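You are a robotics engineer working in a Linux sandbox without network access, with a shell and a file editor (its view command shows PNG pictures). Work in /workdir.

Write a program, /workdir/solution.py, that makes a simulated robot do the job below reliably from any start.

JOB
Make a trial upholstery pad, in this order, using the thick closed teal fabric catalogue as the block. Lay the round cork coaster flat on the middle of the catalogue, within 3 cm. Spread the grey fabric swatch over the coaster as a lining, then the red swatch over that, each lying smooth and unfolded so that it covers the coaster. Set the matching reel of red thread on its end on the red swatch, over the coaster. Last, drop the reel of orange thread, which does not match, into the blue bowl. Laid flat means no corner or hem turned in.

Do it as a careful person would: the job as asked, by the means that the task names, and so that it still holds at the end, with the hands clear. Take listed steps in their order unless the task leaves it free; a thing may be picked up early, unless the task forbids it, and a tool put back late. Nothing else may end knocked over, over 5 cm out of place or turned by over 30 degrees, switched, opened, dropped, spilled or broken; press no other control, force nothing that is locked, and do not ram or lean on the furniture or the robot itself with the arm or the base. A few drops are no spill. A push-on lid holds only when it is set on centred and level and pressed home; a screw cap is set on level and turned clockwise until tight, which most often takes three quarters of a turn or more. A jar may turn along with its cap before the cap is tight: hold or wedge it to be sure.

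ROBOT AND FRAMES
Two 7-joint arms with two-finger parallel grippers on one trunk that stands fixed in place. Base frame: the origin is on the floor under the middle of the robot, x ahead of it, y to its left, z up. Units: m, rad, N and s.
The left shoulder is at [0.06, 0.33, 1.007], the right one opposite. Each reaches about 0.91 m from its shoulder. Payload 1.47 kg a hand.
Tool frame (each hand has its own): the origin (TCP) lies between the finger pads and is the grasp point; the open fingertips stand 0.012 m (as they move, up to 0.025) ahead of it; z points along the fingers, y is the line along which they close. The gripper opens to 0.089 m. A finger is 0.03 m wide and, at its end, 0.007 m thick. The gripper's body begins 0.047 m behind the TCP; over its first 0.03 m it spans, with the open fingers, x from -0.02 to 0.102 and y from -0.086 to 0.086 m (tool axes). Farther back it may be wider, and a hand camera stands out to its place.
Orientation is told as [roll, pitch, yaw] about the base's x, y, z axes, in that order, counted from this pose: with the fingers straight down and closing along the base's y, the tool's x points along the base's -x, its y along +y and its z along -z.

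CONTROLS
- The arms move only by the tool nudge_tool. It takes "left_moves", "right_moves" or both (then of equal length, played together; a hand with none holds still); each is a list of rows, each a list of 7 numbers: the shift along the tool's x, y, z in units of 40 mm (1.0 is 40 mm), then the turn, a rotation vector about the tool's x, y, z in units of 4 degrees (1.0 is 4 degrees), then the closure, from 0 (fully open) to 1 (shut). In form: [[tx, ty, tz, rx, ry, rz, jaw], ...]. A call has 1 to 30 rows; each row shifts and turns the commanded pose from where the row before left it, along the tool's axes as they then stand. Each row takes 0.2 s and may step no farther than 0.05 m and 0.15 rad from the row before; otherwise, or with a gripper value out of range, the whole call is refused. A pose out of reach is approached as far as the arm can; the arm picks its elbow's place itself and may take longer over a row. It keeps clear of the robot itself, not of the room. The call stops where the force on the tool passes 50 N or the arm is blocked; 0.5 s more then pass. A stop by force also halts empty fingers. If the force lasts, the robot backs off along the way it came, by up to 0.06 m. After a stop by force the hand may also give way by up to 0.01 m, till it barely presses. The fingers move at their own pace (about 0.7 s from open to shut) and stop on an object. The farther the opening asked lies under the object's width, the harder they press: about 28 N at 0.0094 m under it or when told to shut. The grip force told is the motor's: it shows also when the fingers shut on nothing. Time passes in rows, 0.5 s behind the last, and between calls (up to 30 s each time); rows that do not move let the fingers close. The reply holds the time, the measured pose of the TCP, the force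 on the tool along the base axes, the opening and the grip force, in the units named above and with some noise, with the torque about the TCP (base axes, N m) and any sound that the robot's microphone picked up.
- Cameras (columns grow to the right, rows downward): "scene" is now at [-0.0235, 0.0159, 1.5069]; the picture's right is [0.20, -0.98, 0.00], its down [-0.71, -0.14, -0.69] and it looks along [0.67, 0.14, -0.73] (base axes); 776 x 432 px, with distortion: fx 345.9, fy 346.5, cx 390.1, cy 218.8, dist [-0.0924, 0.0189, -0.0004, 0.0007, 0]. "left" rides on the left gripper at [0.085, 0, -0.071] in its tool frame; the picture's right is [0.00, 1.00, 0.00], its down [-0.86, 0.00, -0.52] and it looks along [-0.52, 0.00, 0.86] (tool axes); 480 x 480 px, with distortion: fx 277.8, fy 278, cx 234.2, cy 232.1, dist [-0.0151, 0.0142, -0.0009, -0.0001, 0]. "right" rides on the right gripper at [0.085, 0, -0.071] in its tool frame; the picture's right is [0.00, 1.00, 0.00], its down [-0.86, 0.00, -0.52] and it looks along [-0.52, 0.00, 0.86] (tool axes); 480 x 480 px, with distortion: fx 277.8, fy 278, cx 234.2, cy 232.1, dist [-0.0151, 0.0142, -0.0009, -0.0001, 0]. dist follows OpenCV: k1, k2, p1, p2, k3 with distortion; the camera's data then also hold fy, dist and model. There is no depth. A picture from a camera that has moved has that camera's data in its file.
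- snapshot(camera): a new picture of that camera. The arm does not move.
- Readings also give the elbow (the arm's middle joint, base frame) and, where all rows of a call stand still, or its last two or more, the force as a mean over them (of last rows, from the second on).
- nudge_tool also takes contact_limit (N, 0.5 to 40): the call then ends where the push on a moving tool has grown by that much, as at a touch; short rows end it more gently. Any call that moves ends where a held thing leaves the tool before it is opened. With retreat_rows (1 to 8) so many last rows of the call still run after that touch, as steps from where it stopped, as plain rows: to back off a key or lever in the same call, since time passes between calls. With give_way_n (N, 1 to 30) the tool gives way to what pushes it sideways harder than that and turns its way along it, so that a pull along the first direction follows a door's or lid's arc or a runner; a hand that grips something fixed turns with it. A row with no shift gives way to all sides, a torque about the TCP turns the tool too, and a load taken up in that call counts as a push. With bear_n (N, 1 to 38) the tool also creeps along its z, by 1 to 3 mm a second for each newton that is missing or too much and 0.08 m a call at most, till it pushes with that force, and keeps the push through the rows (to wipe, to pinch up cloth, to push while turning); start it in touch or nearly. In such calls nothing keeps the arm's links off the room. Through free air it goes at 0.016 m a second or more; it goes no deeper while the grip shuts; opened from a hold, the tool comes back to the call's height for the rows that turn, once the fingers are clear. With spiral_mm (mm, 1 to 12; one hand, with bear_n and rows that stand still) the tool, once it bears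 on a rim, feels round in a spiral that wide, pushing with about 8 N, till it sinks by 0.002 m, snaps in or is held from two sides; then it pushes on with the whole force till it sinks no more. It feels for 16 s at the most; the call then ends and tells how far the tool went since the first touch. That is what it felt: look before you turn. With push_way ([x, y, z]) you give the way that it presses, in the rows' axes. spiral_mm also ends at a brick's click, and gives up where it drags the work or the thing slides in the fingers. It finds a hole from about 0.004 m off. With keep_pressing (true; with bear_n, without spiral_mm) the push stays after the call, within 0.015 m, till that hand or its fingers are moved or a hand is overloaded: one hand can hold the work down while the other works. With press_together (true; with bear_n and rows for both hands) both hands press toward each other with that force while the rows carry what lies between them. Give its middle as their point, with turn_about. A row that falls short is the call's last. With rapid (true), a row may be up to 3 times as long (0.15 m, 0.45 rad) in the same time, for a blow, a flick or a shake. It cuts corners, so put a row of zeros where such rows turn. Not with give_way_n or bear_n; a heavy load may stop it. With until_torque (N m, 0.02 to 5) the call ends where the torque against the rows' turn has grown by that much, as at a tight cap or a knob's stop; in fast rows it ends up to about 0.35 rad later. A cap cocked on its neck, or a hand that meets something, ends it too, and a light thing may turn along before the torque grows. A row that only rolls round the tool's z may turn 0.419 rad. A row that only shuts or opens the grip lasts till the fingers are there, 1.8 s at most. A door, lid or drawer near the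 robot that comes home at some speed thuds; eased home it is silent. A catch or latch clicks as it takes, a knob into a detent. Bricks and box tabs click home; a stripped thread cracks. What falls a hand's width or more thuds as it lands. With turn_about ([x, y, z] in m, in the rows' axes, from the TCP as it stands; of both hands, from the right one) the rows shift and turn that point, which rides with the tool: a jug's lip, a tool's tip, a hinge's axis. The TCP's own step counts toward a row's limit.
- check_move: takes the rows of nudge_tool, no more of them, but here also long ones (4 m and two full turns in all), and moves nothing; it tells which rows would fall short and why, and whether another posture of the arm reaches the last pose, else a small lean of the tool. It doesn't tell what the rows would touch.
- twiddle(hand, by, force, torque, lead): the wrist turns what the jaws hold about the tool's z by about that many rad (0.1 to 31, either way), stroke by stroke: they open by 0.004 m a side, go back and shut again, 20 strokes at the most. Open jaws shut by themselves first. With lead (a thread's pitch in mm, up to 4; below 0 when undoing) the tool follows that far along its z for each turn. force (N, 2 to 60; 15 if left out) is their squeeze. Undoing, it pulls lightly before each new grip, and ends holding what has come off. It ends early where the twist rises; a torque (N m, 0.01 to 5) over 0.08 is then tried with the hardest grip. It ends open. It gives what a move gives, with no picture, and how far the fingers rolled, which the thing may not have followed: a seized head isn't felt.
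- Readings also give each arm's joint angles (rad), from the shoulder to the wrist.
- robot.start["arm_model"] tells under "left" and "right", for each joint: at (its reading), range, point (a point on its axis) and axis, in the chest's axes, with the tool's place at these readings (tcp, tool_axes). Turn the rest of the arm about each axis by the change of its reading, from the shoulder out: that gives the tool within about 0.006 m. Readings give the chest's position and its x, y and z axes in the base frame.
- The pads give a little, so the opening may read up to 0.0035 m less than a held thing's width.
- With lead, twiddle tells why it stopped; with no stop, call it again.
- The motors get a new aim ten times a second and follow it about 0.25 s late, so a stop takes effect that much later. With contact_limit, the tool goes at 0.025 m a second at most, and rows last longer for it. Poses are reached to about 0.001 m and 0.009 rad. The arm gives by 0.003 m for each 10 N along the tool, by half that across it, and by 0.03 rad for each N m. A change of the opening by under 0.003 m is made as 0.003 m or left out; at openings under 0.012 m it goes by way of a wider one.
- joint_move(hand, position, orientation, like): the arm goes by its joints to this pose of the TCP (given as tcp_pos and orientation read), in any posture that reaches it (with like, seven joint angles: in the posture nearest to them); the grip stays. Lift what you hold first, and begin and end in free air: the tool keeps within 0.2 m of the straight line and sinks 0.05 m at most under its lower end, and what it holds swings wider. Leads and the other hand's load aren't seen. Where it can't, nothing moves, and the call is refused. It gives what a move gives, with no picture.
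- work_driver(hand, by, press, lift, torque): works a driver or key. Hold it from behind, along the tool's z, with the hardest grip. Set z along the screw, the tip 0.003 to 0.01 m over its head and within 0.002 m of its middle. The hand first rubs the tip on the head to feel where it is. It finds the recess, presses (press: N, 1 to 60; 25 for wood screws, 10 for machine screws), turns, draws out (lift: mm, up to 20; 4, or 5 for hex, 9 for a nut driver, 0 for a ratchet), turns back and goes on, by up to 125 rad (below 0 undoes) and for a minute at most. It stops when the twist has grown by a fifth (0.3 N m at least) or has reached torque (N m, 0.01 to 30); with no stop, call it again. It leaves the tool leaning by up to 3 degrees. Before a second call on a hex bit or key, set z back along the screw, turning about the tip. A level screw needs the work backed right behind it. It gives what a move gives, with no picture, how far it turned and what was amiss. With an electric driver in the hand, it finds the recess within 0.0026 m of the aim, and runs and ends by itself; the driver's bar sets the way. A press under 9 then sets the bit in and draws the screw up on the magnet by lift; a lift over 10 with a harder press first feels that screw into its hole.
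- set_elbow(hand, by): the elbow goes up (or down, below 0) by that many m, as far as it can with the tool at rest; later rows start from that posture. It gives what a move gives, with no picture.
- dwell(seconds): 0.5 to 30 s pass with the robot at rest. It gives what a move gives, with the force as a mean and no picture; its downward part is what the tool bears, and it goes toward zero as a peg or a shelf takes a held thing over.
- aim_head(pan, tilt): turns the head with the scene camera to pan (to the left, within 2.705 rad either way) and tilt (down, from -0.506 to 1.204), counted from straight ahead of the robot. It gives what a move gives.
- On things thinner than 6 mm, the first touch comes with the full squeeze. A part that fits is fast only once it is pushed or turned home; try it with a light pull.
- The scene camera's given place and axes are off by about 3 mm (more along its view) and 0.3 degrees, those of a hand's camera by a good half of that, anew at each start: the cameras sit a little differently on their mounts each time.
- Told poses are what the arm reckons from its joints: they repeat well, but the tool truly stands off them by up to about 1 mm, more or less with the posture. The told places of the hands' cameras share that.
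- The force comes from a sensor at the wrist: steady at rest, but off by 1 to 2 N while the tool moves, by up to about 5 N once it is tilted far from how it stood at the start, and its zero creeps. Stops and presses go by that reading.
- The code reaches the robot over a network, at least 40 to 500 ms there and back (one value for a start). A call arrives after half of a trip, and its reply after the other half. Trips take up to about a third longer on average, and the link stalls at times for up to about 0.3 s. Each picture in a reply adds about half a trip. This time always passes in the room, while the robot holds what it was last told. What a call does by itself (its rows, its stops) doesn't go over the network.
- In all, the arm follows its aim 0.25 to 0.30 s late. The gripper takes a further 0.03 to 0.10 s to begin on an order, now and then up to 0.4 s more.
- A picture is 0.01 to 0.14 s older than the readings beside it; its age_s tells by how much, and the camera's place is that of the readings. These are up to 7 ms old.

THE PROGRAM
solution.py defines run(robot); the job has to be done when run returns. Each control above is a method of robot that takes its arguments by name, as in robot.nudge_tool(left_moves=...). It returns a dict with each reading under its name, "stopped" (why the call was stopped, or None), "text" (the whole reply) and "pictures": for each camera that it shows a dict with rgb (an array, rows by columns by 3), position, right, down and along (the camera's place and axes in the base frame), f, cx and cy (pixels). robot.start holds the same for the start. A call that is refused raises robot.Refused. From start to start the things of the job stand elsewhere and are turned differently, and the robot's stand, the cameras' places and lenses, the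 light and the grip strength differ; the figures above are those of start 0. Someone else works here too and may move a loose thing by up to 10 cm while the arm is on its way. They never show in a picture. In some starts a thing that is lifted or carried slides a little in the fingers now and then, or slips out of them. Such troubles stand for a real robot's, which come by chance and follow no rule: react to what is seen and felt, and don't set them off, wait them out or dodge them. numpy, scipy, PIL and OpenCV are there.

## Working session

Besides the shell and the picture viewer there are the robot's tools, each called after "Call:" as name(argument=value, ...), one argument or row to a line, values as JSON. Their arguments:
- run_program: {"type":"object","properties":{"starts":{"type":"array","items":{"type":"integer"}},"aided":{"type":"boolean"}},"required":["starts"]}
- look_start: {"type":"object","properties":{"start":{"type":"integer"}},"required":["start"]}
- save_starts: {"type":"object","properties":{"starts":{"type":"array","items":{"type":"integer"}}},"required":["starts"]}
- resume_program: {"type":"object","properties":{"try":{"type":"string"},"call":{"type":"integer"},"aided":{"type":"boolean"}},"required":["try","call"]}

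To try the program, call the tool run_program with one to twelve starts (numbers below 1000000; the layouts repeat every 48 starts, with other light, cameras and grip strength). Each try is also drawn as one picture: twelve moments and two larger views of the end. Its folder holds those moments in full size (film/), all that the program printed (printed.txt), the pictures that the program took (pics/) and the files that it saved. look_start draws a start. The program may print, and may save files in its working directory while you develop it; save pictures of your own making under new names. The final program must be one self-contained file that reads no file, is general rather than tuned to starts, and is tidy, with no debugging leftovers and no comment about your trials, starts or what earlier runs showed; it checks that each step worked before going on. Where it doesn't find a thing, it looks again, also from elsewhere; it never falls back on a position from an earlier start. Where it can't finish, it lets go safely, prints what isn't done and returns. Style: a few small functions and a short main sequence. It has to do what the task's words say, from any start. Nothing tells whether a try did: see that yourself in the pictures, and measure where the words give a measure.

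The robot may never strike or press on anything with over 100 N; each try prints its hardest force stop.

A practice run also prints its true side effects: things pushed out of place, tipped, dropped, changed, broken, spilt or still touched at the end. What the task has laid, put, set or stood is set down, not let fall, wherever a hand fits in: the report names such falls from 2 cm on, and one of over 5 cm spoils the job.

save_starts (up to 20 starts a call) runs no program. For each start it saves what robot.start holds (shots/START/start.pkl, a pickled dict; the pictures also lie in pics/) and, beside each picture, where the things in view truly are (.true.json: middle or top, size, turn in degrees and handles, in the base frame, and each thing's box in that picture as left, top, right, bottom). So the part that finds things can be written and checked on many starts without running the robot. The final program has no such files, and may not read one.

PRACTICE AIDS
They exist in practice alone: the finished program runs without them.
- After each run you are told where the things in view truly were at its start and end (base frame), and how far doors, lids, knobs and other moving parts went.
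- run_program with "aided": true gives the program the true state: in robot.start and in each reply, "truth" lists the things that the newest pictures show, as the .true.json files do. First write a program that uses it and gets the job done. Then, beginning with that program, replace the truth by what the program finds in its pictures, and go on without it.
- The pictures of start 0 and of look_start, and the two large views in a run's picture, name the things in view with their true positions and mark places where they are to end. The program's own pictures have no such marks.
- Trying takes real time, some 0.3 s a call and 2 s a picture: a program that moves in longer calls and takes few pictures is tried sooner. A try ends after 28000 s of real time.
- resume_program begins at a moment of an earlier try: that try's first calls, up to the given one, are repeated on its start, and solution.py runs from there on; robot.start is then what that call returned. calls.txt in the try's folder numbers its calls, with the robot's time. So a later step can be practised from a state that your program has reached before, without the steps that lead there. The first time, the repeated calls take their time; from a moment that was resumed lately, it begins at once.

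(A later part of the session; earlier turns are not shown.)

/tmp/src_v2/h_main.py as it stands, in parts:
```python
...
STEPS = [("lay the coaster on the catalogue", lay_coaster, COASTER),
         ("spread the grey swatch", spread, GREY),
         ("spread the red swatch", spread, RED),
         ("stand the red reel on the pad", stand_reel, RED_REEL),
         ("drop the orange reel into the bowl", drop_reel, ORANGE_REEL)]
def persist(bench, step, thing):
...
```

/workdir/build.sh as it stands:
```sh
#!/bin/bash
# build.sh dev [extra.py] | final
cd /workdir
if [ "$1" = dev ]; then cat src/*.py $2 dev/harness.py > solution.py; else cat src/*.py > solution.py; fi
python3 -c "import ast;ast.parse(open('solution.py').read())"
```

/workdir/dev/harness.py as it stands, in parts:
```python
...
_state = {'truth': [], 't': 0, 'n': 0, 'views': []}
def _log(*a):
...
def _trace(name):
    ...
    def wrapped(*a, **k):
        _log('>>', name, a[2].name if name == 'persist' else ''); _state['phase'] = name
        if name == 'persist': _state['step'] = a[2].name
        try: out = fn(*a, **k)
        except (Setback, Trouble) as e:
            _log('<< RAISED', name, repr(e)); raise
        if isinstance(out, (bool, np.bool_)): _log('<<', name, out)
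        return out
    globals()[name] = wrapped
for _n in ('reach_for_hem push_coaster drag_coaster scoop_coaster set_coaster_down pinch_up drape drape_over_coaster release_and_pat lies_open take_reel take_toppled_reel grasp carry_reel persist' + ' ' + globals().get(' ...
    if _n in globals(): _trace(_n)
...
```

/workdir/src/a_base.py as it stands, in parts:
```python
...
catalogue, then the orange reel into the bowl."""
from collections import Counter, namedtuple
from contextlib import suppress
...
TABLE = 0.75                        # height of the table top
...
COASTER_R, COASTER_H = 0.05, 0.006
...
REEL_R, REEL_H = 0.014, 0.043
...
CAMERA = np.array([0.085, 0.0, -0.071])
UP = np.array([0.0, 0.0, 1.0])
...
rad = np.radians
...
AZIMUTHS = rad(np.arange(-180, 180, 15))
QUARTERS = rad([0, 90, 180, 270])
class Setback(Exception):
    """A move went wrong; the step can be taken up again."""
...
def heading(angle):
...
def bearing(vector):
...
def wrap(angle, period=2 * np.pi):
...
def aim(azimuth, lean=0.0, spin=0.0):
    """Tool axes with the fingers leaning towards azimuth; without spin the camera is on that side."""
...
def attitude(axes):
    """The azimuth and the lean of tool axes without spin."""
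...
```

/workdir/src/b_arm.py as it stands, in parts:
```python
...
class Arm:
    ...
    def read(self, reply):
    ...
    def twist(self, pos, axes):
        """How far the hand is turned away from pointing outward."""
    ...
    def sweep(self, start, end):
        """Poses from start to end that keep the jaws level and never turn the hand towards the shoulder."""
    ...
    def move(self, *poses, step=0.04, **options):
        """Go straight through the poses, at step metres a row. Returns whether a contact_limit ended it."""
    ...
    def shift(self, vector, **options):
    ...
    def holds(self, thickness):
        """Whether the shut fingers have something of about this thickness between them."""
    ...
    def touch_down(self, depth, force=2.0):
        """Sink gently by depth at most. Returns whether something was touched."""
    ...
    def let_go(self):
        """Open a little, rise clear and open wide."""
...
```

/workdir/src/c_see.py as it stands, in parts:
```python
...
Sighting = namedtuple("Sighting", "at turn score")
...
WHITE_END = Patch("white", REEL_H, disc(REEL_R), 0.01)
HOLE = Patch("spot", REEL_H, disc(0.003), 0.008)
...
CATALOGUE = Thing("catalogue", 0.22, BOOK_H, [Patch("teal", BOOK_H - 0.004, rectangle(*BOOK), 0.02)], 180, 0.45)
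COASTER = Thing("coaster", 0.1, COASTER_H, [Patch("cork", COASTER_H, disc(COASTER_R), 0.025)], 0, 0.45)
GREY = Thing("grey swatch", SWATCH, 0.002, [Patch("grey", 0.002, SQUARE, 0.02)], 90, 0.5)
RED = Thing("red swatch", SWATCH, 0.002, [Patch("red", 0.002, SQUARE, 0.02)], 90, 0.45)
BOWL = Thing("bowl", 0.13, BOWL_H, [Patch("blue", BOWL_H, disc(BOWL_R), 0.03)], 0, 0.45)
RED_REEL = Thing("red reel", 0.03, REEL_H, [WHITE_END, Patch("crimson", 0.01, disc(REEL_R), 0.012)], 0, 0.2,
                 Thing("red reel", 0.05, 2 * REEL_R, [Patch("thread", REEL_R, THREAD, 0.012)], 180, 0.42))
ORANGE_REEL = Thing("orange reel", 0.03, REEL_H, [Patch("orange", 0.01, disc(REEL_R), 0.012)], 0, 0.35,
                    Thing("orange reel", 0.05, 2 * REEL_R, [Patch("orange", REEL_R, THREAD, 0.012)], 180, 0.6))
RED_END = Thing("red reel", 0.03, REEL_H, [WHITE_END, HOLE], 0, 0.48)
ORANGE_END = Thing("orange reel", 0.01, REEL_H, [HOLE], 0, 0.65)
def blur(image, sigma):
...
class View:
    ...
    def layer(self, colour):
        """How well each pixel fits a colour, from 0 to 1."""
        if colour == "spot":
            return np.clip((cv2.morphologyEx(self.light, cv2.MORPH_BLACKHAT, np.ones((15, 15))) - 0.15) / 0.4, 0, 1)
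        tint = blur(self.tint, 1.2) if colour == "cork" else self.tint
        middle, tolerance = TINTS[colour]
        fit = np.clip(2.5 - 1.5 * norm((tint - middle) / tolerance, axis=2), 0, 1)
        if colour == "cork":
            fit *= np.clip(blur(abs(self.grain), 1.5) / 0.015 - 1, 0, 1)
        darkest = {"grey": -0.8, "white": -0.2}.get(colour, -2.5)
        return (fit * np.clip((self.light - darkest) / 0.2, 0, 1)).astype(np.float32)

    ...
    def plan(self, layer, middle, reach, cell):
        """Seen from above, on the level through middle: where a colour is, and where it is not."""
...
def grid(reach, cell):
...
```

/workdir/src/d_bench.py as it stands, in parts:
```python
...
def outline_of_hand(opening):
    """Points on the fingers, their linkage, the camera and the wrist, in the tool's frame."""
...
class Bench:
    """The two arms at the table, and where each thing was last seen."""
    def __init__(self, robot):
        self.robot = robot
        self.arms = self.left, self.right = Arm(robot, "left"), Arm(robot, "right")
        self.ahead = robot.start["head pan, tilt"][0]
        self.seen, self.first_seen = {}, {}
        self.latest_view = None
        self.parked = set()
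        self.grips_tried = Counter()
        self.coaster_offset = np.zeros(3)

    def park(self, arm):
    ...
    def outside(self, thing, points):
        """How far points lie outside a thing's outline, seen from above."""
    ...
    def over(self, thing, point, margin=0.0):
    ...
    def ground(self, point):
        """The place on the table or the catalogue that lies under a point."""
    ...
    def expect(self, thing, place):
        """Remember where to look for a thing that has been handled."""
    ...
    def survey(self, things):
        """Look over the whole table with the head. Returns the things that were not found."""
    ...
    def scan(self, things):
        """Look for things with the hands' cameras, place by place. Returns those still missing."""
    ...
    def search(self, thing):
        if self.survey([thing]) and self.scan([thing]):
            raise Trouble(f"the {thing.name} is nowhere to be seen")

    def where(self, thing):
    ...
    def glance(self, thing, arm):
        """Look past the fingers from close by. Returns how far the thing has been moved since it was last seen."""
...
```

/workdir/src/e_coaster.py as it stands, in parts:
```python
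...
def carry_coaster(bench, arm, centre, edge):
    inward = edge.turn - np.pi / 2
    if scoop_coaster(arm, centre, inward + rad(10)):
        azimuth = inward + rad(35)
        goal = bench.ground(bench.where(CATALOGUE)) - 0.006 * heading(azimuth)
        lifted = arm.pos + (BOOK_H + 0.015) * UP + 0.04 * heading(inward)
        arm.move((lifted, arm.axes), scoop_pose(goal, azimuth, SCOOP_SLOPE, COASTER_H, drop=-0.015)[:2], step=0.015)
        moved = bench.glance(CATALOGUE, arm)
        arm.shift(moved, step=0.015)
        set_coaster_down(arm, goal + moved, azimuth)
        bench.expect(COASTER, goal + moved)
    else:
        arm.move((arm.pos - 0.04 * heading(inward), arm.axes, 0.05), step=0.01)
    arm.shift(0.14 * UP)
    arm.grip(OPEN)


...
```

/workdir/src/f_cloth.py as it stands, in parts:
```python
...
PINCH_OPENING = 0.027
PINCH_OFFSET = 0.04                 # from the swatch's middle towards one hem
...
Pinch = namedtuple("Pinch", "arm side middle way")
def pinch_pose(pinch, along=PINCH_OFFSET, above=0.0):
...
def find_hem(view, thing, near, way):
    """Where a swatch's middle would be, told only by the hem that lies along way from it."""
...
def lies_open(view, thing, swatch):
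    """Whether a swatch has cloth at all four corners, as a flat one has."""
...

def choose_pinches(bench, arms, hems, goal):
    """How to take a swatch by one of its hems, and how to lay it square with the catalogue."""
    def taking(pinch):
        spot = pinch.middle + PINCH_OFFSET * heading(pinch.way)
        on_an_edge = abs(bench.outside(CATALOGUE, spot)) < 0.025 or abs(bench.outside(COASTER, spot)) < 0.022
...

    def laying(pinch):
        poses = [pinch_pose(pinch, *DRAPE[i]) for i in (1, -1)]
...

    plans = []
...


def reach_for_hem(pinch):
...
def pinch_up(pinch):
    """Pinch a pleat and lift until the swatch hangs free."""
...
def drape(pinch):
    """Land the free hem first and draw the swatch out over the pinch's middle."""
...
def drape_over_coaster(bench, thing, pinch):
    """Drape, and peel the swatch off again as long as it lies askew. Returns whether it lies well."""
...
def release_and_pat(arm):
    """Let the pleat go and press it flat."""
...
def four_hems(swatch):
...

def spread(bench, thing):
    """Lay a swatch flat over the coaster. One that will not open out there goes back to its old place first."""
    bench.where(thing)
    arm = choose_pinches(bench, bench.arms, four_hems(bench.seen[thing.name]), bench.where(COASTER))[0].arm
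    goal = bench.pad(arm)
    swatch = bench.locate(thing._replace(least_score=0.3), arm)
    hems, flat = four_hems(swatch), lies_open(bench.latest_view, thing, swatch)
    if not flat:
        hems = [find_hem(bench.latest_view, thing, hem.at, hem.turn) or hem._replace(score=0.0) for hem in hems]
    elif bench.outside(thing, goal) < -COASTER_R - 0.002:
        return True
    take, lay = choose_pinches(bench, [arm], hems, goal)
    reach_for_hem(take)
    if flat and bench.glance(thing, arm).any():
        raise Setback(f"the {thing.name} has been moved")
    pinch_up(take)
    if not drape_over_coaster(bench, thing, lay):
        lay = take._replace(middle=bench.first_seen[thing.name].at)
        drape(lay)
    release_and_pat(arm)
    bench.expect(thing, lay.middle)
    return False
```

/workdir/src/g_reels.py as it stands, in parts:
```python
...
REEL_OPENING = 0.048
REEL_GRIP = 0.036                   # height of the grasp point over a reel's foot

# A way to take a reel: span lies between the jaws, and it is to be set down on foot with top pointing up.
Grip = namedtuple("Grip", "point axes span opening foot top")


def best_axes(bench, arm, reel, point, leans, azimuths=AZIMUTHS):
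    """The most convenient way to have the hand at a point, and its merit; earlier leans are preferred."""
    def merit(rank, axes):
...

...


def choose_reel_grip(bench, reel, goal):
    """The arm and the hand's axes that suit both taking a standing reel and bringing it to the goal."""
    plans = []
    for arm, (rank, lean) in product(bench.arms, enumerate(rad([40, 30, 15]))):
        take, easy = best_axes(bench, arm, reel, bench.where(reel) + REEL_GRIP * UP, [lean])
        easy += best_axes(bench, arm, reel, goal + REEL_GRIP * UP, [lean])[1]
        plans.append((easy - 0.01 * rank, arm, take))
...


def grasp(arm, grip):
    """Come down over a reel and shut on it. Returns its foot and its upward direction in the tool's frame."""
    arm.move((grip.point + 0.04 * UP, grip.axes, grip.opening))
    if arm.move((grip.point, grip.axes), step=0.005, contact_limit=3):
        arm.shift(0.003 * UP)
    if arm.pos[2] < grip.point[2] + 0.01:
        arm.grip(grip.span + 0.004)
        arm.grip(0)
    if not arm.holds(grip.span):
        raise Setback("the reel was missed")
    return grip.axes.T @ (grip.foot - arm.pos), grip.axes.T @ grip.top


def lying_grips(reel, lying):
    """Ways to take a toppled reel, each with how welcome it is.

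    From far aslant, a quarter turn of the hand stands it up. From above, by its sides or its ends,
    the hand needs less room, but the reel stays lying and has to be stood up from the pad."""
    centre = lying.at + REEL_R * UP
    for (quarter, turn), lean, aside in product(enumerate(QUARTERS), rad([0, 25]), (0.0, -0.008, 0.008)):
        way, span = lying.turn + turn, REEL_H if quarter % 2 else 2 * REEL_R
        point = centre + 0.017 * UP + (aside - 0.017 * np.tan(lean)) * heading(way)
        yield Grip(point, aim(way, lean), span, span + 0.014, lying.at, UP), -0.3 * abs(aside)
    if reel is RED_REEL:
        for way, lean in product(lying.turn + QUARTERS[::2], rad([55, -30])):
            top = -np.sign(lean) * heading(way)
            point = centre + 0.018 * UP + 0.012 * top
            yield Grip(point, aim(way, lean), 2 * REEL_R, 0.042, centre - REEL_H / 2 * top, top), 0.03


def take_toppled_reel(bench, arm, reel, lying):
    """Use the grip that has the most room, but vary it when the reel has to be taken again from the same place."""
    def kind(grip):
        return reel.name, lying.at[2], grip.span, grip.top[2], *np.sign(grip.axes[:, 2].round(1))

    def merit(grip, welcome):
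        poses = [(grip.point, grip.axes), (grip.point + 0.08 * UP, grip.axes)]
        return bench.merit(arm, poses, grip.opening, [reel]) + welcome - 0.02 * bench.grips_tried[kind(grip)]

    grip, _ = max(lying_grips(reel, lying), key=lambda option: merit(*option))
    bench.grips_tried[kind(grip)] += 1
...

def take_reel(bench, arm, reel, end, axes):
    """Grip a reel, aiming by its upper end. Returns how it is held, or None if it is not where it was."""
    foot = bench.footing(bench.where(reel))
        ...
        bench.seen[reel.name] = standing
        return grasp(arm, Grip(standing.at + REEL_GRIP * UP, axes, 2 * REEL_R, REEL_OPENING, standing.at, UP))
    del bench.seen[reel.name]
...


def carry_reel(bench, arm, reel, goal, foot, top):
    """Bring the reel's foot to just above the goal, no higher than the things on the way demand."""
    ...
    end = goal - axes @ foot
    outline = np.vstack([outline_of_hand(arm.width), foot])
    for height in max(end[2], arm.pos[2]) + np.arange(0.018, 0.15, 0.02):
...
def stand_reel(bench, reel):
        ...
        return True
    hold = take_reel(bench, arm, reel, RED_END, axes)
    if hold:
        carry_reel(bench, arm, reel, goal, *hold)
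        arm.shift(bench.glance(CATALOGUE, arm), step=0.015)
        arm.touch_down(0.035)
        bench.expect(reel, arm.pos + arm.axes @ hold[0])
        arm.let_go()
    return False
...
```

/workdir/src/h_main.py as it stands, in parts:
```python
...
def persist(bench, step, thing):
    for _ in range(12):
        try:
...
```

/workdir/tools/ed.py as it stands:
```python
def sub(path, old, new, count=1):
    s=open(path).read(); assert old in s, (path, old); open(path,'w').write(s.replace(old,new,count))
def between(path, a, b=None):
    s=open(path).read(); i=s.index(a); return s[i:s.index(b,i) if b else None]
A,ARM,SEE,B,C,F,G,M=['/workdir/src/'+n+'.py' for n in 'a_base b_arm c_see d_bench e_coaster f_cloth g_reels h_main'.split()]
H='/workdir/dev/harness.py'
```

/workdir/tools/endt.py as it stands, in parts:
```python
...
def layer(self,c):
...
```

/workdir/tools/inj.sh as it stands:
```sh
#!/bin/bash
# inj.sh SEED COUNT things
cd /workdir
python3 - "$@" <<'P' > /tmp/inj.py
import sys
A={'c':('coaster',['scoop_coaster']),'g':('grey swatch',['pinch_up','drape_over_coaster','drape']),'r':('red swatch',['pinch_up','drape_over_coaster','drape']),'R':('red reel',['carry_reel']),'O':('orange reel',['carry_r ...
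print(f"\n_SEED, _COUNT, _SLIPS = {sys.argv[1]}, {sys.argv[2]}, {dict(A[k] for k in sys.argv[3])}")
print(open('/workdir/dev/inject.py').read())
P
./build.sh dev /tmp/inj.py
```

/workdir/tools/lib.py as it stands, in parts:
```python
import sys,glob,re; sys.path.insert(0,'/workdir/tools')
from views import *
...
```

```bash
cd /workdir && cat > /tmp/e.py <<'E'
import sys; sys.path.insert(0,'/workdir/tools')
from ed import *
sub(SEE,'"white": -0.2}','"white": -0.5}')
sub(SEE,'[WHITE_END, HOLE], 0, 0.48)','[WHITE_END, HOLE], 0, 0.5)')
sub(B,'is nowhere to be seen','is not to be found within reach')
sub(M,'range(12)','range(16)')
# reels
sub(G,'''# A way to take a reel: span lies between the jaws, and it is to be set down on foot with top pointing up.
Grip = namedtuple("Grip", "point axes span opening foot top")
''','''# A way to take a reel. span lies between the jaws; the reel is to be set down on foot, with top
# pointing up and the hand at one of the twists.
Grip = namedtuple("Grip", "point axes span opening foot top twists", defaults=[UP, AZIMUTHS])
''')
sub(G,between(G,'def best_axes','def choose_reel_grip'),'''def best_axes(bench, arm, reel, point, lean, twists=AZIMUTHS):
    """The most convenient way to have the hand at a point, not far out over the table's back, and its merit."""
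    def merit(axes):
        beyond = (outline_of_hand(REEL_OPENING) @ axes.T @ heading(bench.ahead)).max()
        poses = [(point, axes), (point + 0.08 * UP, axes)]
        return bench.merit(arm, poses, REEL_OPENING, [reel]) - 0.3 * max(beyond - 0.05, 0)

    best = max((aim(arm.outward(point) + twist, lean) for twist in twists), key=merit)
    return best, merit(best)


''')
sub(G,'REEL_GRIP * UP, [lean])\n        easy','REEL_GRIP * UP, lean)\n        easy')
sub(G,'REEL_GRIP * UP, [lean])[1]','REEL_GRIP * UP, lean)[1]')
sub(G,between(G,'def grasp(','def take_reel('),'''def grasp(arm, grip):
    """Come down over a reel and shut on it. Returns the grip as made."""
    arm.move((grip.point + 0.04 * UP, grip.axes, grip.opening))
    if arm.move((grip.point, grip.axes), step=0.005, contact_limit=3):
        arm.shift(0.003 * UP)
    if arm.pos[2] < grip.point[2] + 0.015:
        arm.grip(grip.span + 0.004)
        arm.grip(0)
    if not arm.holds(grip.span):
        raise Setback("the reel was missed")
    return grip._replace(point=arm.pos)


def upper_end(arm, lying):
    """Look at one end of a toppled reel. Returns the direction of the end that has the hole."""
    outward = arm.outward(lying.at)
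    way = heading(outward + wrap(lying.turn - outward, np.pi))
    arm.move(*arm.sweep((arm.pos + 0.03 * UP, arm.axes), (lying.at + 0.075 * way + 0.125 * UP, aim(bearing(way), rad(20)))))
    view = arm.view()
    hole, _ = view.plan(view.layer("spot"), lying.at + REEL_R * UP + REEL_H / 2 * way, 0.004, 0.001)
    return way if hole.max() > 0.6 else -way


def lying_grips(lying, top):
    """Ways to take a toppled reel, each with how welcome it is.

    From far aslant, a quarter turn of the hand stands it up. From above, by its sides or its ends,
    the hand needs less room, but the reel stays lying; it is then laid across the arm's way."""
    def over_middle(way, lean, aside=0.0):
        return lying.at + 0.027 * UP + (aside - 0.014 * np.sin(lean)) * heading(way), aim(way, lean)

    for (quarter, turn), lean, aside in product(enumerate(QUARTERS), rad([0, 25, 50]), (0.0, -0.008, 0.008)):
        span, twists = (REEL_H, [0.0]) if quarter % 2 else (2 * REEL_R, rad([-80, 80]))
        yield Grip(*over_middle(lying.turn + turn, lean, aside), span, span + 0.014, lying.at, UP, twists), -abs(aside) / 3
    for lean in rad([55, -30] if top.any() else []):
        foot = lying.at + REEL_R * UP - REEL_H / 2 * top
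        yield Grip(*over_middle(bearing(-lean * top), lean), 2 * REEL_R, 2 * REEL_R + 0.014, foot, top), 0.03


def take_toppled_reel(bench, arm, reel, lying):
    """Use the grip that has the most room, but a different one after a miss."""
    def kind(grip):
        return grip.span, grip.top[2], *np.sign(grip.axes[:, 2].round(1))

    def merit(grip, welcome):
        poses = [(grip.point, grip.axes), (grip.point + 0.08 * UP, grip.axes)]
        return bench.merit(arm, poses, grip.opening, [reel]) + welcome - 0.03 * bench.misses.count(kind(grip))

    top = upper_end(arm, lying) if reel is RED_REEL else np.zeros(3)
    grip, _ = max(lying_grips(lying, top), key=lambda option: merit(*option))
    bench.misses.append(kind(grip))
    arm.move(*arm.sweep((arm.pos + 0.02 * UP, arm.axes), (grip.point + 0.11 * UP, grip.axes)))
    grip = grasp(arm, grip if top.any() else grip._replace(twists=AZIMUTHS))
    bench.misses.clear()
    return grip


''')
sub(G,'REEL_OPENING, standing.at, UP))','REEL_OPENING, standing.at))')
sub(G,'''Returns how it is held, or None''','''Returns the grip, or None''')
sub(G,between(G,'def carry_reel','    outline = '),'''def carry_reel(bench, arm, reel, goal, grip):
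    """Bring the reel's foot to just above the goal, over the things on the way."""
    foot, top = grip.axes.T @ (grip.foot - grip.point), grip.axes.T @ grip.top
    axes, _ = best_axes(bench, arm, reel, goal + REEL_GRIP * UP, np.arctan2(top[0], -top[2]), grip.twists)
    end = goal - axes @ foot
''')
s=open(G).read().replace('hold = take_reel','grip = take_reel').replace('if hold:','if grip:').replace('*hold)','grip)')
open(G,'w').write(s)
sub(G,'''        arm.shift(bench.glance(CATALOGUE, arm), step=0.015)
        arm.touch_down(0.035)
        bench.expect(reel, arm.pos + arm.axes @ hold[0])
''','''        moved = bench.glance(CATALOGUE, arm)
        arm.shift(moved, step=0.015)
        arm.touch_down(0.035)
        bench.expect(reel, goal + moved)
''')
sub(B,'self.grips_tried = Counter()','self.misses = []')
sub(A,'import Counter, namedtuple','import namedtuple')
# cloth
sub(F,'''def spread(bench, thing):''','''def choose_jutting_pinch(bench, arm, swatch):
    """A pinch that has both fingertips on the red swatch where it juts out over the lining."""
    view, cell = bench.latest_view, 0.002
    x, y = grid(0.11, cell)
    points = swatch.at + np.dstack([x, y, 0 * x])
    cloth = blur(view.plan(view.layer("red"), swatch.at, 0.11, cell)[0], 1) > 0.5
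    beyond_book = bench.outside(CATALOGUE, points)
    room = np.min([cell * cv2.distanceTransform(np.uint8(cloth), cv2.DIST_L2, 3), bench.outside(GREY, points),
                   np.maximum(-beyond_book, beyond_book - 0.025)], axis=0)
    plans = []
    for azimuth in AZIMUTHS:
        finger = np.round((PINCH_OPENING / 2 + 0.003) / cell * heading(azimuth + np.pi / 2)[:2]).astype(int)
        fit = np.min([np.roll(room, k * finger, (0, 1)) for k in (-1, 0, 1)], axis=0)
        spot = bench.ground(points.reshape(-1, 3)[fit.argmax()])
        way = bearing(spot - swatch.at)
        pinch = Pinch(arm, wrap(way - azimuth) / (np.pi / 2), spot - PINCH_OFFSET * heading(way), way)
        plans.append((5 * min(fit.max(), 0.015) + ease_of_taking(bench, pinch), pinch))
    return max(plans, key=lambda plan: plan[0])[1]


def peel_off(bench, arm, swatch):
    """Take the red swatch back to its old place, and see that the lining has stayed."""
    pinch = choose_jutting_pinch(bench, arm, swatch)
    reach_for_hem(pinch)
    pinch_up(pinch)
    put_back(bench, RED, pinch)
    persist(bench, spread, GREY)


def put_back(bench, thing, pinch):
    pinch = pinch._replace(middle=bench.first_seen[thing.name].at)
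    drape(pinch)
    release_and_pat(pinch.arm)
    bench.expect(thing, pinch.middle)


def spread(bench, thing):''')
sub(F,between(F,'def choose_pinches','    def laying'),'''def ease_of_taking(bench, pinch):
    on_book = [CATALOGUE] if pinch.middle[2] > TABLE else []
    return bench.merit(pinch.arm, [pinch_pose(pinch), pinch_pose(pinch, 0.0, 0.15)], PINCH_OPENING, on_book)


def choose_pinches(bench, arms, hems, goal):
    """How to take a swatch by one of its hems, and how to lay it square with the catalogue."""
    def taking(pinch):
        spot = pinch.middle + PINCH_OFFSET * heading(pinch.way)
        on_an_edge = abs(bench.outside(CATALOGUE, spot)) < 0.025 or abs(bench.outside(COASTER, spot)) < 0.022
        return ease_of_taking(bench, pinch) - on_an_edge

''')
sub(F,between(F,'    hems, flat = four_hems(swatch)'),'''    hems, flat = four_hems(swatch), lies_open(bench.latest_view, thing, swatch)
    if flat and bench.over(thing, goal, -COASTER_R - (0.002 if thing is GREY else 0.0)):
        return True
    if thing is RED and bench.over(GREY, swatch.at, 0.065):
        peel_off(bench, arm, swatch)
        return False
    if not flat:
        hems = [find_hem(bench.latest_view, thing, hem.at, hem.turn) or hem._replace(score=0.0) for hem in hems]
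    take, lay = choose_pinches(bench, [arm], hems, goal)
    reach_for_hem(take)
    if flat and bench.glance(thing, arm).any():
        raise Setback(f"the {thing.name} has been moved")
    pinch_up(take)
    if drape_over_coaster(bench, thing, lay):
        release_and_pat(arm)
        bench.expect(thing, goal)
    else:
        put_back(bench, thing, take)
    return False
''')
sub(H,"take_reel take_toppled_reel","peel_off put_back take_reel take_toppled_reel")
sub(H,"        if isinstance(out, (bool, np.bool_))","        if name == 'persist': _state['step'] = outer\n        if isinstance(out, (bool, np.bool_))")
sub(H,"        if name == 'persist': _state['step'] = a[2].name","        outer = _state.get('step')\n        if name == 'persist': _state['step'] = a[2].name")
E
python3 /tmp/e.py && cat > dev/x6.py <<'E'

def _experiment(robot):
    """go on from a moment at which the red swatch has dropped on the lining"""
    bench = Bench(robot)
    for arm in bench.arms: arm.let_go() if arm.pos[2] < 1.05 else None
    bench.scan(bench.survey([CATALOGUE, RED_REEL, ORANGE_REEL, BOWL]))
    book = bench.seen['catalogue']
    bench.expect(COASTER, book.at); bench.expect(RED, book.at + [0.05, -0.02, 0])
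    bench.seen[GREY.name] = Sighting(np.array(_GREY[:2] + [0.778]), rad(_GREY[2]), 1)
    bench.first_seen[RED.name] = Sighting(np.array(_RED + [0.75]), 0, 1); bench.first_seen[GREY.name] = Sighting(np.array(_RED + [0.75]) + [0, 0.16, 0], 0, 1)
    for _, step, thing in STEPS[2:]: persist(bench, step, thing)
    for arm in bench.arms: bench.park(arm)
E
grep "SEE grey" runs/025_start22/log.txt | tail -1; cat tools/plancheck.py | head -40
```

```text
[ 90  176.5] SEE grey swatch 0.77 ok [0.495 0.15  0.778] 4 err [-1.  1.] centre=[0.496, 0.149, 0.784] lies_open=1.0 top_z=0.791
import sys,time; sys.argv=['x','none']; exec(open('tools/evalsee.py').read())
import glob; exec(''.join(open(f).read() for f in sorted(glob.glob('src/*.py'))))
class R:
    start={'head pan, tilt':[0.2,0.8],'left_tcp_pos':[0.4,0.2,1.1],'right_tcp_pos':[0.4,-0.2,1.1],'left_orientation':[0,0,0],'right_orientation':[0,0,0],'left_width':0.0888,'right_width':0.0888,'left_joint angles':[0]*7,'right_joint angles':[0]*7}
def az(axes): return round(np.degrees(bearing(axes[:,2]-axes[:,0]*axes[2,2]))), round(np.degrees(np.arcsin(axes[2,0])))
did=[]
push_coaster=lambda *a: did.append('push'); drag_coaster=lambda *a: did.append('DRAG')
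for s in range(48):
    T=tr(s); b=Bench(R); a=bearing(T['n']); b.ahead=a; t0=time.time()
    for k in ('catalogue','coaster','grey swatch','red swatch','bowl'): b.seen[k]=Sighting(T[k],T['yaw'] if k=='catalogue' else a,1)
    b.seen['red reel']=Sighting(T['reels'][0],0,1); b.seen['orange reel']=Sighting(T['reels'][1],0,1)
    edge=Sighting(T['table corner'],a,1); end=slide_towards_edge(b,b.left,T['coaster'],edge)
    line=f"{s} {did[-1]}"
    b.expect(COASTER,T['catalogue']); goal=b.where(COASTER)+0.006*UP
    for k in ('grey swatch','red swatch'):
        t,l=choose_pinches(b,b.arms,four_hems(b.seen[k]),goal)
        line+=f" |{t.arm.side[0]}{t.side:+d} {t.arm.slack(*pinch_pose(t,-0.01,0.15)):.2f} {l.arm.slack(*pinch_pose(l,*DRAPE[0])):.2f}"
    for k,(reel,g) in enumerate(((RED_REEL,goal),(ORANGE_REEL,T['bowl']+0.085*UP))):
        arm,t=choose_reel_grip(b,reel,g); l,m=best_axes(b,arm,reel,g+0.036*UP,[np.arcsin(t[2,0])])
        line+=f" |{arm.side[0]} {az(t)}{az(l)[0]} {b.merit(arm,[(T['reels'][k]+0.036*UP,t)],0.048,[reel]):.2f} {m:.2f}"
    print(line, f'{time.time()-t0:.1f}')
```

```bash
cd /workdir && cat > /tmp/e.py <<'E'
import sys; sys.path.insert(0,'/workdir/tools')
from ed import *
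sub(F,'def choose_pinches(bench, arms, hems, goal):','def choose_pinches(bench, arms, thing, hems, goal):')
sub(F,'''        return ease_of_taking(bench, pinch) - on_an_edge
''','''        on_both = thing is GREY and bench.over(RED, spot, 0.02)
        return ease_of_taking(bench, pinch) - on_an_edge - on_both
''')
sub(F,'choose_pinches(bench, bench.arms, four_hems','choose_pinches(bench, bench.arms, thing, four_hems')
sub(F,'choose_pinches(bench, [arm], hems','choose_pinches(bench, [arm], thing, hems')
p='/workdir/tools/plancheck.py'
sub(p,'choose_pinches(b,b.arms,four','choose_pinches(b,b.arms,RED,four'); sub(p,'[np.arcsin(t[2,0])]','np.arcsin(t[2,0])')
E
python3 /tmp/e.py; (echo "_GREY=[0.495,0.15,4]; _RED=[0.743,-0.021]"; cat dev/x6.py) > /tmp/x.py; ./build.sh dev /tmp/x.py; python3 tools/plancheck.py | tail -3
```

```text
45 push |l+1 0.08 0.21 |r-1 0.11 0.16 |r (11, 40)30 0.00 -0.00 |r (47, 40)-37 -0.00 -0.02 0.3
46 push |l+1 0.03 0.21 |r-1 0.07 0.23 |l (-55, 40)-36 0.00 -0.00 |r (5, 40)-6 -0.00 -0.02 0.3
47 push |l+1 0.10 0.22 |r-1 0.09 0.12 |l (-53, 40)-26 0.00 -0.00 |r (-89, 40)0 -0.01 -0.02 0.3
```

Call:
resume_program(
  try="025_start22",
  call=103,
  aided=true,
)

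```text
start 22: the program ran to its end; ended at 509 s after 150 calls; force stops 0; side effects: none; picture: runs/026_start22/film.png
truly, at the start (base frame, m): coaster middle [0.474, 0.394, 0.753], turned 37.0 degrees; fabric catalogue middle [0.501, 0.151, 0.764], turned 89.0 degrees; fabric swatch middle [0.746, 0.139, 0.751], its own corners [[0.679, 0.203, 0.751], [0.683, 0.074, 0.751], [0.812, 0.076, 0.751], [0.808, 0.205, 0.751]], 100% lying open; coaster top [0.474, 0.394, 0.756], turned 37.0 degrees; fabric swatch middle [0.746, -0.021, 0.751], its own corners [[0.684, 0.047, 0.752], [0.678, -0.082, 0.751], [0.807, -0.089, 0.751], [0.813, 0.04, 0.751]], 100% lying open; thread spool middle [0.643, -0.175, 0.771], turned -97.0 degrees; thread spool middle [0.447, -0.105, 0.771], turned 73.0 degrees; slop bowl middle [0.508, -0.493, 0.793], turned -26.0 degrees; fabric catalogue cover middle [0.497, 0.151, 0.776], turned to -0.0 degrees (shut 0.0, open 178.0)
truly, at the end (base frame, m): fabric catalogue middle [0.501, 0.151, 0.764], turned 89.0 degrees; fabric swatch middle [0.496, 0.151, 0.783], its own corners [[0.425, 0.209, 0.779], [0.44, 0.08, 0.779], [0.568, 0.096, 0.779], [0.548, 0.224, 0.779]], 100% lying open; coaster top [0.499, 0.153, 0.784], turned 77.0 degrees; fabric swatch middle [0.497, 0.152, 0.785], its own corners [[0.422, 0.202, 0.782], [0.451, 0.076, 0.779], [0.574, 0.104, 0.78], [0.541, 0.229, 0.78]], 100% lying open; thread spool middle [0.498, 0.15, 0.808], turned -2.0 degrees; thread spool middle [0.505, -0.493, 0.777], turned 25.0 degrees; slop bowl middle [0.508, -0.493, 0.793], turned -26.0 degrees
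truly, parts that move: fabric catalogue cover turns from 0 (shut) to 178 (open) degrees: -0 at the start, -0 to -0 on the way, -0 at the end; sewing drawer slides from 0 (shut) to 320 (open) mm: 0 at the start, 0 to 0 on the way, 0 at the end; sticky lint roll turns from 0 (shut) to 360 (open) degrees: -0 at the start, -0 to -0 on the way, -0 at the end; dial turns from 0 (shut) to 355 (open) degrees: 0 at the start, 0 to 0 on the way, 0 at the end; linen drawer slides from 0 (shut) to 320 (open) mm: 0 at the start, 0 to 0 on the way, 0 at the end; iron heat dial turns from 0 (shut) to 270 (open) degrees: 0 at the start, 0 to 0 on the way, 0 at the end
```

```bash
cd /workdir && cat > tools/story.sh <<'E'
#!/bin/bash
# story.sh RUN [from-call] [lines]
grep "SEE\|>>\|<<\|!!\|VERD" /workdir/runs/$1/log.txt | grep -v "SEE catal\|>> lies_open" | uniq | awk -v f=${2:-0} '{n=substr($0,2,3)+0; if(n>=f) print}' | sed -E 's/^\[ *([0-9]+) +[0-9.]+\]/\1/; s/ F \[.*!!/ !!/; s/centre=//; s/lies_open=/o/; s/top_z=/t/' | cut -c1-135 | head -${3:-60}
E
chmod +x tools/story.sh; tools/story.sh 026_start22 0 75
```

```text
4 SEE red reel 0.54 ok [ 0.648 -0.175  0.75 ] 4 err [ 5. -0.] [0.643, -0.175, 0.771] tilt=0
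4 SEE orange reel 0.53 ok [ 0.447 -0.104  0.75 ] 4 err [0. 1.] [0.447, -0.105, 0.771] tilt=0
4 SEE bowl 0.87 ok [ 0.508 -0.492  0.75 ] 4 err [0. 1.] [0.508, -0.493, 0.793] tilt=0
4 >> persist red swatch
9 SEE red swatch 0.62 ok [0.548 0.126 0.778] 10 err [-17.  -2.] [0.565, 0.128, 0.778] o0.96 t0.791
9 << lies_open False
9 >> peel_off 
9 >> reach_for_hem 
11 >> pinch_up 
13 >> put_back 
13 >> drape 
15 >> release_and_pat 
21 >> persist grey swatch
25 SEE grey swatch 0.78 ok [0.495 0.15  0.778] 5 err [-1.  1.] [0.496, 0.149, 0.784] o1.0 t0.791
25 << lies_open True
29 SEE red swatch 0.73 ok [ 0.752 -0.02   0.75 ] 4 err [-3.  1.] [0.755, -0.021, 0.752] o1.0 t0.757
29 << lies_open True
29 >> reach_for_hem 
32 SEE red swatch 0.52 ok [ 0.752 -0.017  0.75 ] 5 err [-3.  4.] [0.755, -0.021, 0.752] o1.0 t0.756
32 >> pinch_up 
34 >> drape_over_coaster 
36 >> drape 
39 SEE red swatch 0.77 ok [0.508 0.161 0.778] 280 err [0. 4.] [0.508, 0.157, 0.788] o0.89 t0.802
40 >> drape 
43 SEE red swatch 0.77 ok [0.498 0.156 0.778] 279 err [1. 3.] [0.497, 0.153, 0.789] o0.9 t0.802
43 << drape_over_coaster True
43 >> release_and_pat 
53 SEE red swatch 0.74 ok [0.495 0.151 0.778] 11 err [-1.  1.] [0.496, 0.15, 0.783] o1.0 t0.789
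53 << lies_open True
53 >> persist red reel
58 SEE red reel 0.00 NO [0.487 0.169 0.786] 0 err [ 40. 274.] [0.447, -0.105, 0.771] tilt=0
58 >> take_reel 
60 SEE red reel 0.84 ok [ 0.642 -0.174  0.75 ] 0 err [-1.  1.] [0.643, -0.175, 0.771] tilt=0
60 >> grasp 
64 >> carry_reel 
65   nudge r [ 0.614 -0.112  0.84 ] w 0.0 !! stopped in row 9 (right hand): the held thing left the tool; the commanded pose is now the
65 << RAISED carry_reel Setback('stopped in row 9 (right hand): the held thing left the tool; the commanded pose is now the measured on
69 SEE red reel 0.00 NO [0.493 0.171 0.786] 0 err [ 46. 276.] [0.447, -0.105, 0.771] tilt=0
69 >> take_reel 
71 SEE red reel 0.09 NO [ 0.631 -0.13   0.75 ] 0 err [-17.   9.] [0.648, -0.139, 0.764] tilt=90
71 SEE red reel 0.61 ok [ 0.65  -0.137  0.75 ] 11 err [2. 2.] [0.648, -0.139, 0.764] tilt=90
71 SEE red reel 0.10 NO [ 0.654 -0.139  0.75 ] 0 err [6. 0.] [0.648, -0.139, 0.764] tilt=90
71 >> take_toppled_reel 
74 >> grasp 
78 >> carry_reel 
86 SEE red reel 0.00 NO [0.493 0.172 0.786] 0 err [105.  90.] [0.388, 0.082, 0.992] tilt=62
86 >> take_reel 
87   nudge r [0.48  0.13  0.913] w 0.0483 !! heard: thud
88 SEE red reel 0.19 NO [0.47  0.142 0.786] 0 err [ 45. 210.] [0.425, -0.068, 0.764] tilt=90
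88 SEE red reel 0.00 NO [0.48  0.114 0.786] -65 err [ 55. 182.] [0.425, -0.068, 0.764] tilt=90
92 SEE red reel 0.11 ok [ 0.428 -0.074  0.75 ] 4 err [5. 5.] [0.423, -0.079, 0.764] tilt=90
92 SEE red reel 0.11 NO [ 0.428 -0.074  0.75 ] 4 err [5. 5.] [0.423, -0.079, 0.764] tilt=90
92 SEE red reel 0.44 ok [ 0.429 -0.077  0.75 ] 16 err [6. 2.] [0.423, -0.079, 0.764] tilt=90
92 SEE red reel 0.45 ok [ 0.429 -0.075  0.75 ] -59 err [6. 4.] [0.423, -0.079, 0.764] tilt=90
95 SEE red reel 0.00 NO [0.495 0.169 0.786] 0 err [ 72. 248.] [0.423, -0.079, 0.764] tilt=90
95 >> take_reel 
97 SEE red reel 0.18 NO [ 0.399 -0.075  0.75 ] 0 err [-24.   4.] [0.423, -0.079, 0.764] tilt=90
97 SEE red reel 0.79 ok [ 0.423 -0.079  0.75 ] 16 err [-0. -0.] [0.423, -0.079, 0.764] tilt=90
97 SEE red reel 0.19 NO [ 0.4   -0.076  0.75 ] 0 err [-23.   3.] [0.423, -0.079, 0.764] tilt=90
97 >> take_toppled_reel 
100 >> grasp 
104 >> carry_reel 
112 SEE red reel 0.05 NO [0.494 0.133 0.786] 0 err [ -4. -20.] [0.498, 0.153, 0.8] tilt=90
112 >> take_reel 
114 SEE red reel 0.18 NO [0.465 0.148 0.786] 0 err [-33.  -5.] [0.498, 0.153, 0.8] tilt=90
114 SEE red reel 0.65 ok [0.498 0.153 0.786] -42 err [0. 0.] [0.498, 0.153, 0.8] tilt=90
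114 SEE red reel 0.06 NO [0.514 0.138 0.786] 0 err [ 16. -15.] [0.498, 0.153, 0.8] tilt=90
114 >> take_toppled_reel 
117 >> grasp 
121 >> carry_reel 
129 SEE red reel 0.80 ok [0.496 0.149 0.786] 0 err [-2. -1.] [0.498, 0.15, 0.808] tilt=0
129 >> persist orange reel
131 SEE bowl 0.90 ok [ 0.505 -0.492  0.75 ] 4 err [-3.  1.] [0.508, -0.493, 0.793] tilt=0
131 >> take_reel 
133 SEE orange reel 0.93 ok [ 0.447 -0.105  0.75 ] 0 err [0. 1.] [0.447, -0.106, 0.771] tilt=0
```

```bash
cd /workdir && sed -n '/^\[ 72 /,/^\[ 88 /p' runs/026_start22/log.txt | grep -v "SEE catal" | cut -c1-170; python3 tools/views.py 026_start22 4 0.7 71 73 80 86 99 106 116 123
```

```text
[ 72  343.2]   nudge r [ 0.724 -0.122  0.875] w 0.0483 F [-0.1  0.2 -0.1] q [ 0.2  0.6  0.2  1.5 -0.2  0.6  0.3] el 1.21  
[ 74  345.6]   nudge r [ 0.649 -0.137  0.887] w 0.0483 F [ 0.1  0.1 -0.2] q [ 0.1  0.6  0.2  1.5 -0.1  1.1  0.2] el 1.22  
[ 74  345.6] >> grasp 
[ 75  346.8]   nudge r [ 0.65  -0.136  0.818] w 0.0423 F [ 0.2  0.3 -0.1] q [ 0.1  0.7  0.2  1.5 -0.2  0.9  0.2] el 1.2  
[ 76  349.4]   nudge r [ 0.65  -0.137  0.777] w 0.0423 F [0.2 0.4 0.1] q [ 0.1  0.7  0.2  1.6 -0.2  0.9  0.2] el 1.19 {'contact_limit': 3} 
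[ 77  350.5]   nudge r [ 0.65  -0.137  0.778] w 0.0324 F [0.1 0.5 0. ] q [ 0.1  0.7  0.2  1.6 -0.2  0.9  0.2] el 1.19  
[ 78  351.7]   nudge r [ 0.65  -0.137  0.778] w 0.0163 F [0.1 0.4 0. ] q [ 0.1  0.7  0.2  1.6 -0.2  0.9  0.2] el 1.19  
[ 78  351.7] >> carry_reel 
[ 79  358.3]   nudge r [0.497 0.15  0.832] w 0.0163 F [ 0.2  0.2 -0.3] q [ 0.7  0.8  0.2  1.3 -0.1  1.   1.5] el 1.18  
[ 81  359.9]   nudge r [0.497 0.15  0.832] w 0.0163 F [ 0.3  0.1 -0.3] q [ 0.7  0.8  0.2  1.3 -0.1  1.   1.5] el 1.18  
[ 82  362.2]   nudge r [0.498 0.151 0.815] w 0.0163 F [0.  0.1 1.3] q [ 0.7  0.8  0.2  1.4 -0.1  1.   1.5] el 1.18 {'contact_limit': 2.0} 
[ 83  363.8]   nudge r [0.498 0.15  0.816] w 0.0391 F [0.4 0.9 1.7] q [ 0.7  0.8  0.2  1.4 -0.1  1.   1.5] el 1.18  
[ 84  366.0]   nudge r [0.498 0.15  0.935] w 0.0888 F [ 0.2  0.3 -0.7] q [ 0.7  0.7  0.2  1.2 -0.1  1.3  1.4] el 1.2  
[ 85  369.4]   nudge r [0.413 0.055 0.996] w 0.0888 F [ 0.2  0.5 -0.4] q [ 0.6 -0.1  0.2  2.3  0.1  0.5 -0. ] el 1.3  
[ 86  369.4] SEE red reel 0.00 NO [0.493 0.172 0.786] 0 err [105.  90.] centre=[0.388, 0.082, 0.992] tilt=62
[ 86  369.4] >> take_reel 
[ 87  371.9]   nudge r [0.48  0.13  0.913] w 0.0483 F [ 0.   0.4 -0.3] q [ 0.7  0.3  0.1  2.2 -0.3 -0.   0.2] el 1.27  !! heard: thud
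[ 88  371.9] SEE red reel 0.19 NO [0.47  0.142 0.786] 0 err [ 45. 210.] centre=[0.425, -0.068, 0.764] tilt=90
```

View /workdir/view/t.jpg

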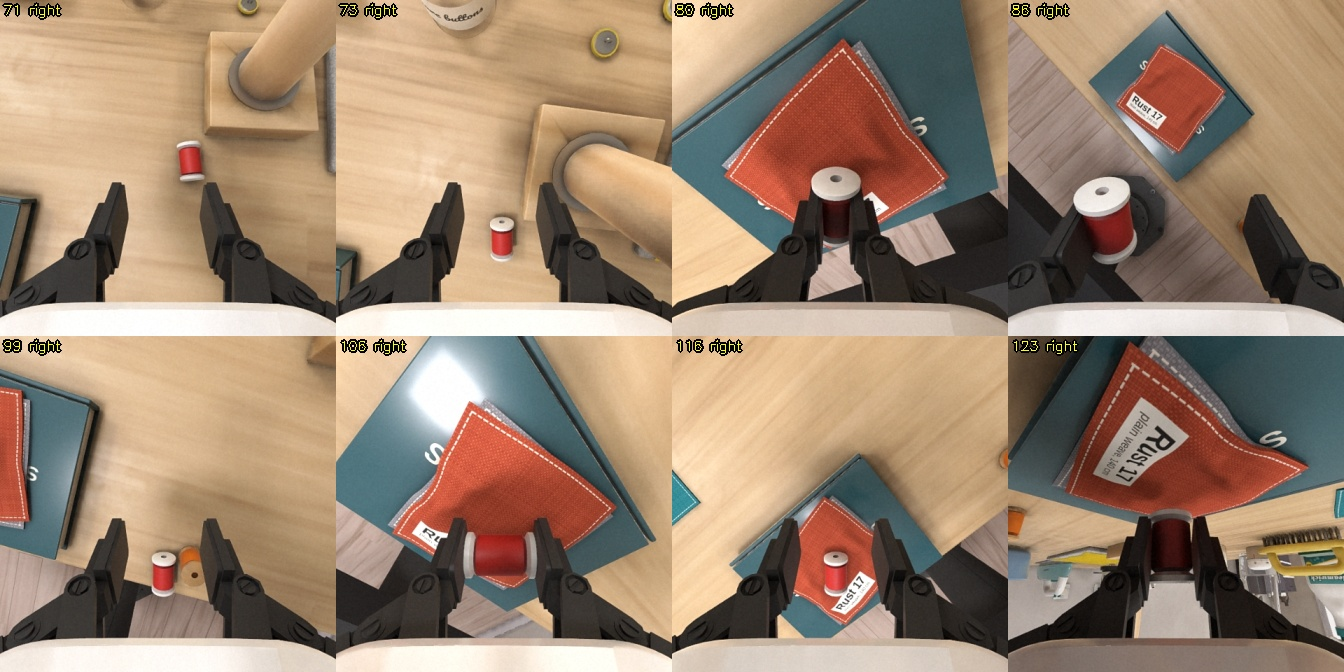

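```bash
cd /workdir && cat > /tmp/e.py <<'E'
import sys; sys.path.insert(0,'/workdir/tools')
from ed import *
sub(G,between(G,'def best_axes','def choose_reel_grip'),'''def ease(bench, arm, reel, place, pos, axes, opening=REEL_OPENING):
    """The merit of a pose at a reel's place; the hand should not reach far past it, among the things at the back."""
    beyond = ((pos - place + outline_of_hand(opening) @ axes.T) @ heading(bench.ahead)).max()
    return bench.merit(arm, [(pos, axes), (pos + 0.08 * UP, axes)], opening, [reel]) - 0.3 * max(beyond - 0.05, 0)


def best_axes(bench, arm, reel, foot, lean, twists=AZIMUTHS):
    """The easiest way to have the hand at a standing reel, and its merit."""
    options = [aim(arm.outward(foot) + twist, lean) for twist in twists]
    merits = [ease(bench, arm, reel, foot, foot + REEL_GRIP * UP, axes) for axes in options]
    return options[np.argmax(merits)], max(merits)


''')
s=open(G).read().replace('bench.where(reel) + REEL_GRIP * UP, lean','bench.where(reel), lean').replace('reel, goal + REEL_GRIP * UP,','reel, goal,'); open(G,'w').write(s)
sub(G,between(G,'def upper_end','def take_reel('),'''def upper_end(bench, arm, reel, lying):
    """Look at the near or the far end of a toppled reel. Returns the direction of the end that has the hole."""
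    azimuth = arm.outward(lying.at) + wrap(lying.turn - arm.outward(lying.at), np.pi)
    looks = []
    for end, lean in (-heading(azimuth), rad(35)), (heading(azimuth), rad(20)):
        axes = aim(azimuth, lean)
        looks.append((end, lying.at + 0.14 * end + 0.22 * UP - axes @ CAMERA, axes))
    end, *pose = max(looks, key=lambda look: ease(bench, arm, reel, lying.at, *look[1:]))
    arm.move(*arm.sweep((arm.pos + 0.03 * UP, arm.axes), pose))
    view = arm.view()
    hole, _ = view.plan(view.layer("spot"), lying.at + REEL_R * UP + REEL_H / 2 * end, 0.004, 0.001)
    return end if hole.max() > 0.5 else -end


def lying_grips(lying, top):
    """Ways to take a toppled reel that is to be stood up with top upward, if that is given.

    From far aslant, a quarter turn of the hand does that. From above, by its ends or by one flange,
    the hand needs less room, but the reel stays lying; it is then laid across the arm's way."""
    def pose(way, lean, ahead):
        return lying.at + 0.027 * UP + ahead * heading(way), aim(way, rad(lean))

    for quarter, (lean, ahead) in product(range(4), [(0, 0.009), (0, -0.009), (25, 0.003), (25, -0.014), (50, -0.004)]):
        span, twists = (REEL_H, [0.0]) if quarter % 2 else (2 * REEL_R, rad([-80, 80]))
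        yield Grip(*pose(lying.turn + QUARTERS[quarter], lean, ahead), span, span + 0.014, lying.at, UP,
                   AZIMUTHS if top is None else twists)
    if top is not None:
        for aslant in pose(bearing(-top), 55, -0.012), pose(bearing(top), -30, 0.01):
            yield Grip(*aslant, 2 * REEL_R, 2 * REEL_R + 0.014, lying.at + REEL_R * UP - REEL_H / 2 * top, top)


def take_toppled_reel(bench, arm, reel, lying):
    """Use the grip that has the most room, best one that stands the reel up, but a different one after a miss."""
    def kind(grip):
        return grip.span, grip.top[2], *np.sign(grip.axes[:, 2].round(1))

    def merit(grip):
        return (ease(bench, arm, reel, lying.at, grip.point, grip.axes, grip.opening)
                - 0.04 * grip.top[2] - 0.03 * bench.misses.count(kind(grip)))

    grip = max(lying_grips(lying, upper_end(bench, arm, reel, lying) if reel is RED_REEL else None), key=merit)
    bench.misses.append(kind(grip))
    arm.move(*arm.sweep((arm.pos + 0.02 * UP, arm.axes), (grip.point + 0.11 * UP, grip.axes)))
    grip = grasp(arm, grip)
    bench.misses.clear()
    return grip


''')
sub('/workdir/tools/plancheck.py','g+0.036*UP,np','g,np')
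sub(H,"take_reel take_toppled_reel","take_reel take_toppled_reel upper_end")
sub(H,"        if isinstance(out, (bool, np.bool_))","        if name == 'grasp': _log('<< grip lean', round(np.degrees(attitude(out.axes)[1])), 'twist', round(np.degrees(a[0].twist(out.point, out.axes))), 'w', a[0].width, 'top', out.top)\n        if isinstance(out, (bool, np.bool_))")
E
python3 /tmp/e.py; python3 tools/plancheck.py | tail -2; tools/inj.sh 2 2 RO; cat > dev/x7.py <<'E'

_whole = _run_job = run
def _reels_only(robot):
    """only the reels, from a moment at which the pad is made"""
    bench = Bench(robot)
    bench.scan(bench.survey([CATALOGUE, RED_REEL, ORANGE_REEL, BOWL]))
    bench.expect(COASTER, bench.where(CATALOGUE))
    for _, step, thing in STEPS[3:]: persist(bench, step, thing)
    for arm in bench.arms: bench.park(arm)
E
sed -n 1,12p /tmp/inj.py
```

```text
46 push |l+1 0.03 0.21 |r-1 0.07 0.23 |l (-55, 40)-36 0.00 -0.00 |r (5, 40)-6 -0.00 -0.02 0.5
47 push |l+1 0.10 0.22 |r-1 0.09 0.12 |l (-53, 40)-26 0.00 -0.00 |r (-89, 40)0 -0.01 -0.02 0.5

_SEED, _COUNT, _SLIPS = 2, 2, {'red reel': ['carry_reel'], 'orange reel': ['carry_reel']}

# dev only: let things slip at chosen moments, to practise the recoveries
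def _experiment(robot):
    rng = np.random.default_rng(int(abs(robot.start['left_tcp_pos'][0]) * 1e4 + abs(robot.start['right_tcp_pos'][1]) * 1e6) + _SEED)
    left = {}
    for thing, phases in _SLIPS.items():
        for i in rng.choice(len(phases), _COUNT): left.setdefault((thing, phases[i]), []).append(1)
    nudge = robot.nudge_tool
    class R:
        start = robot.start; Refused = robot.Refused
```

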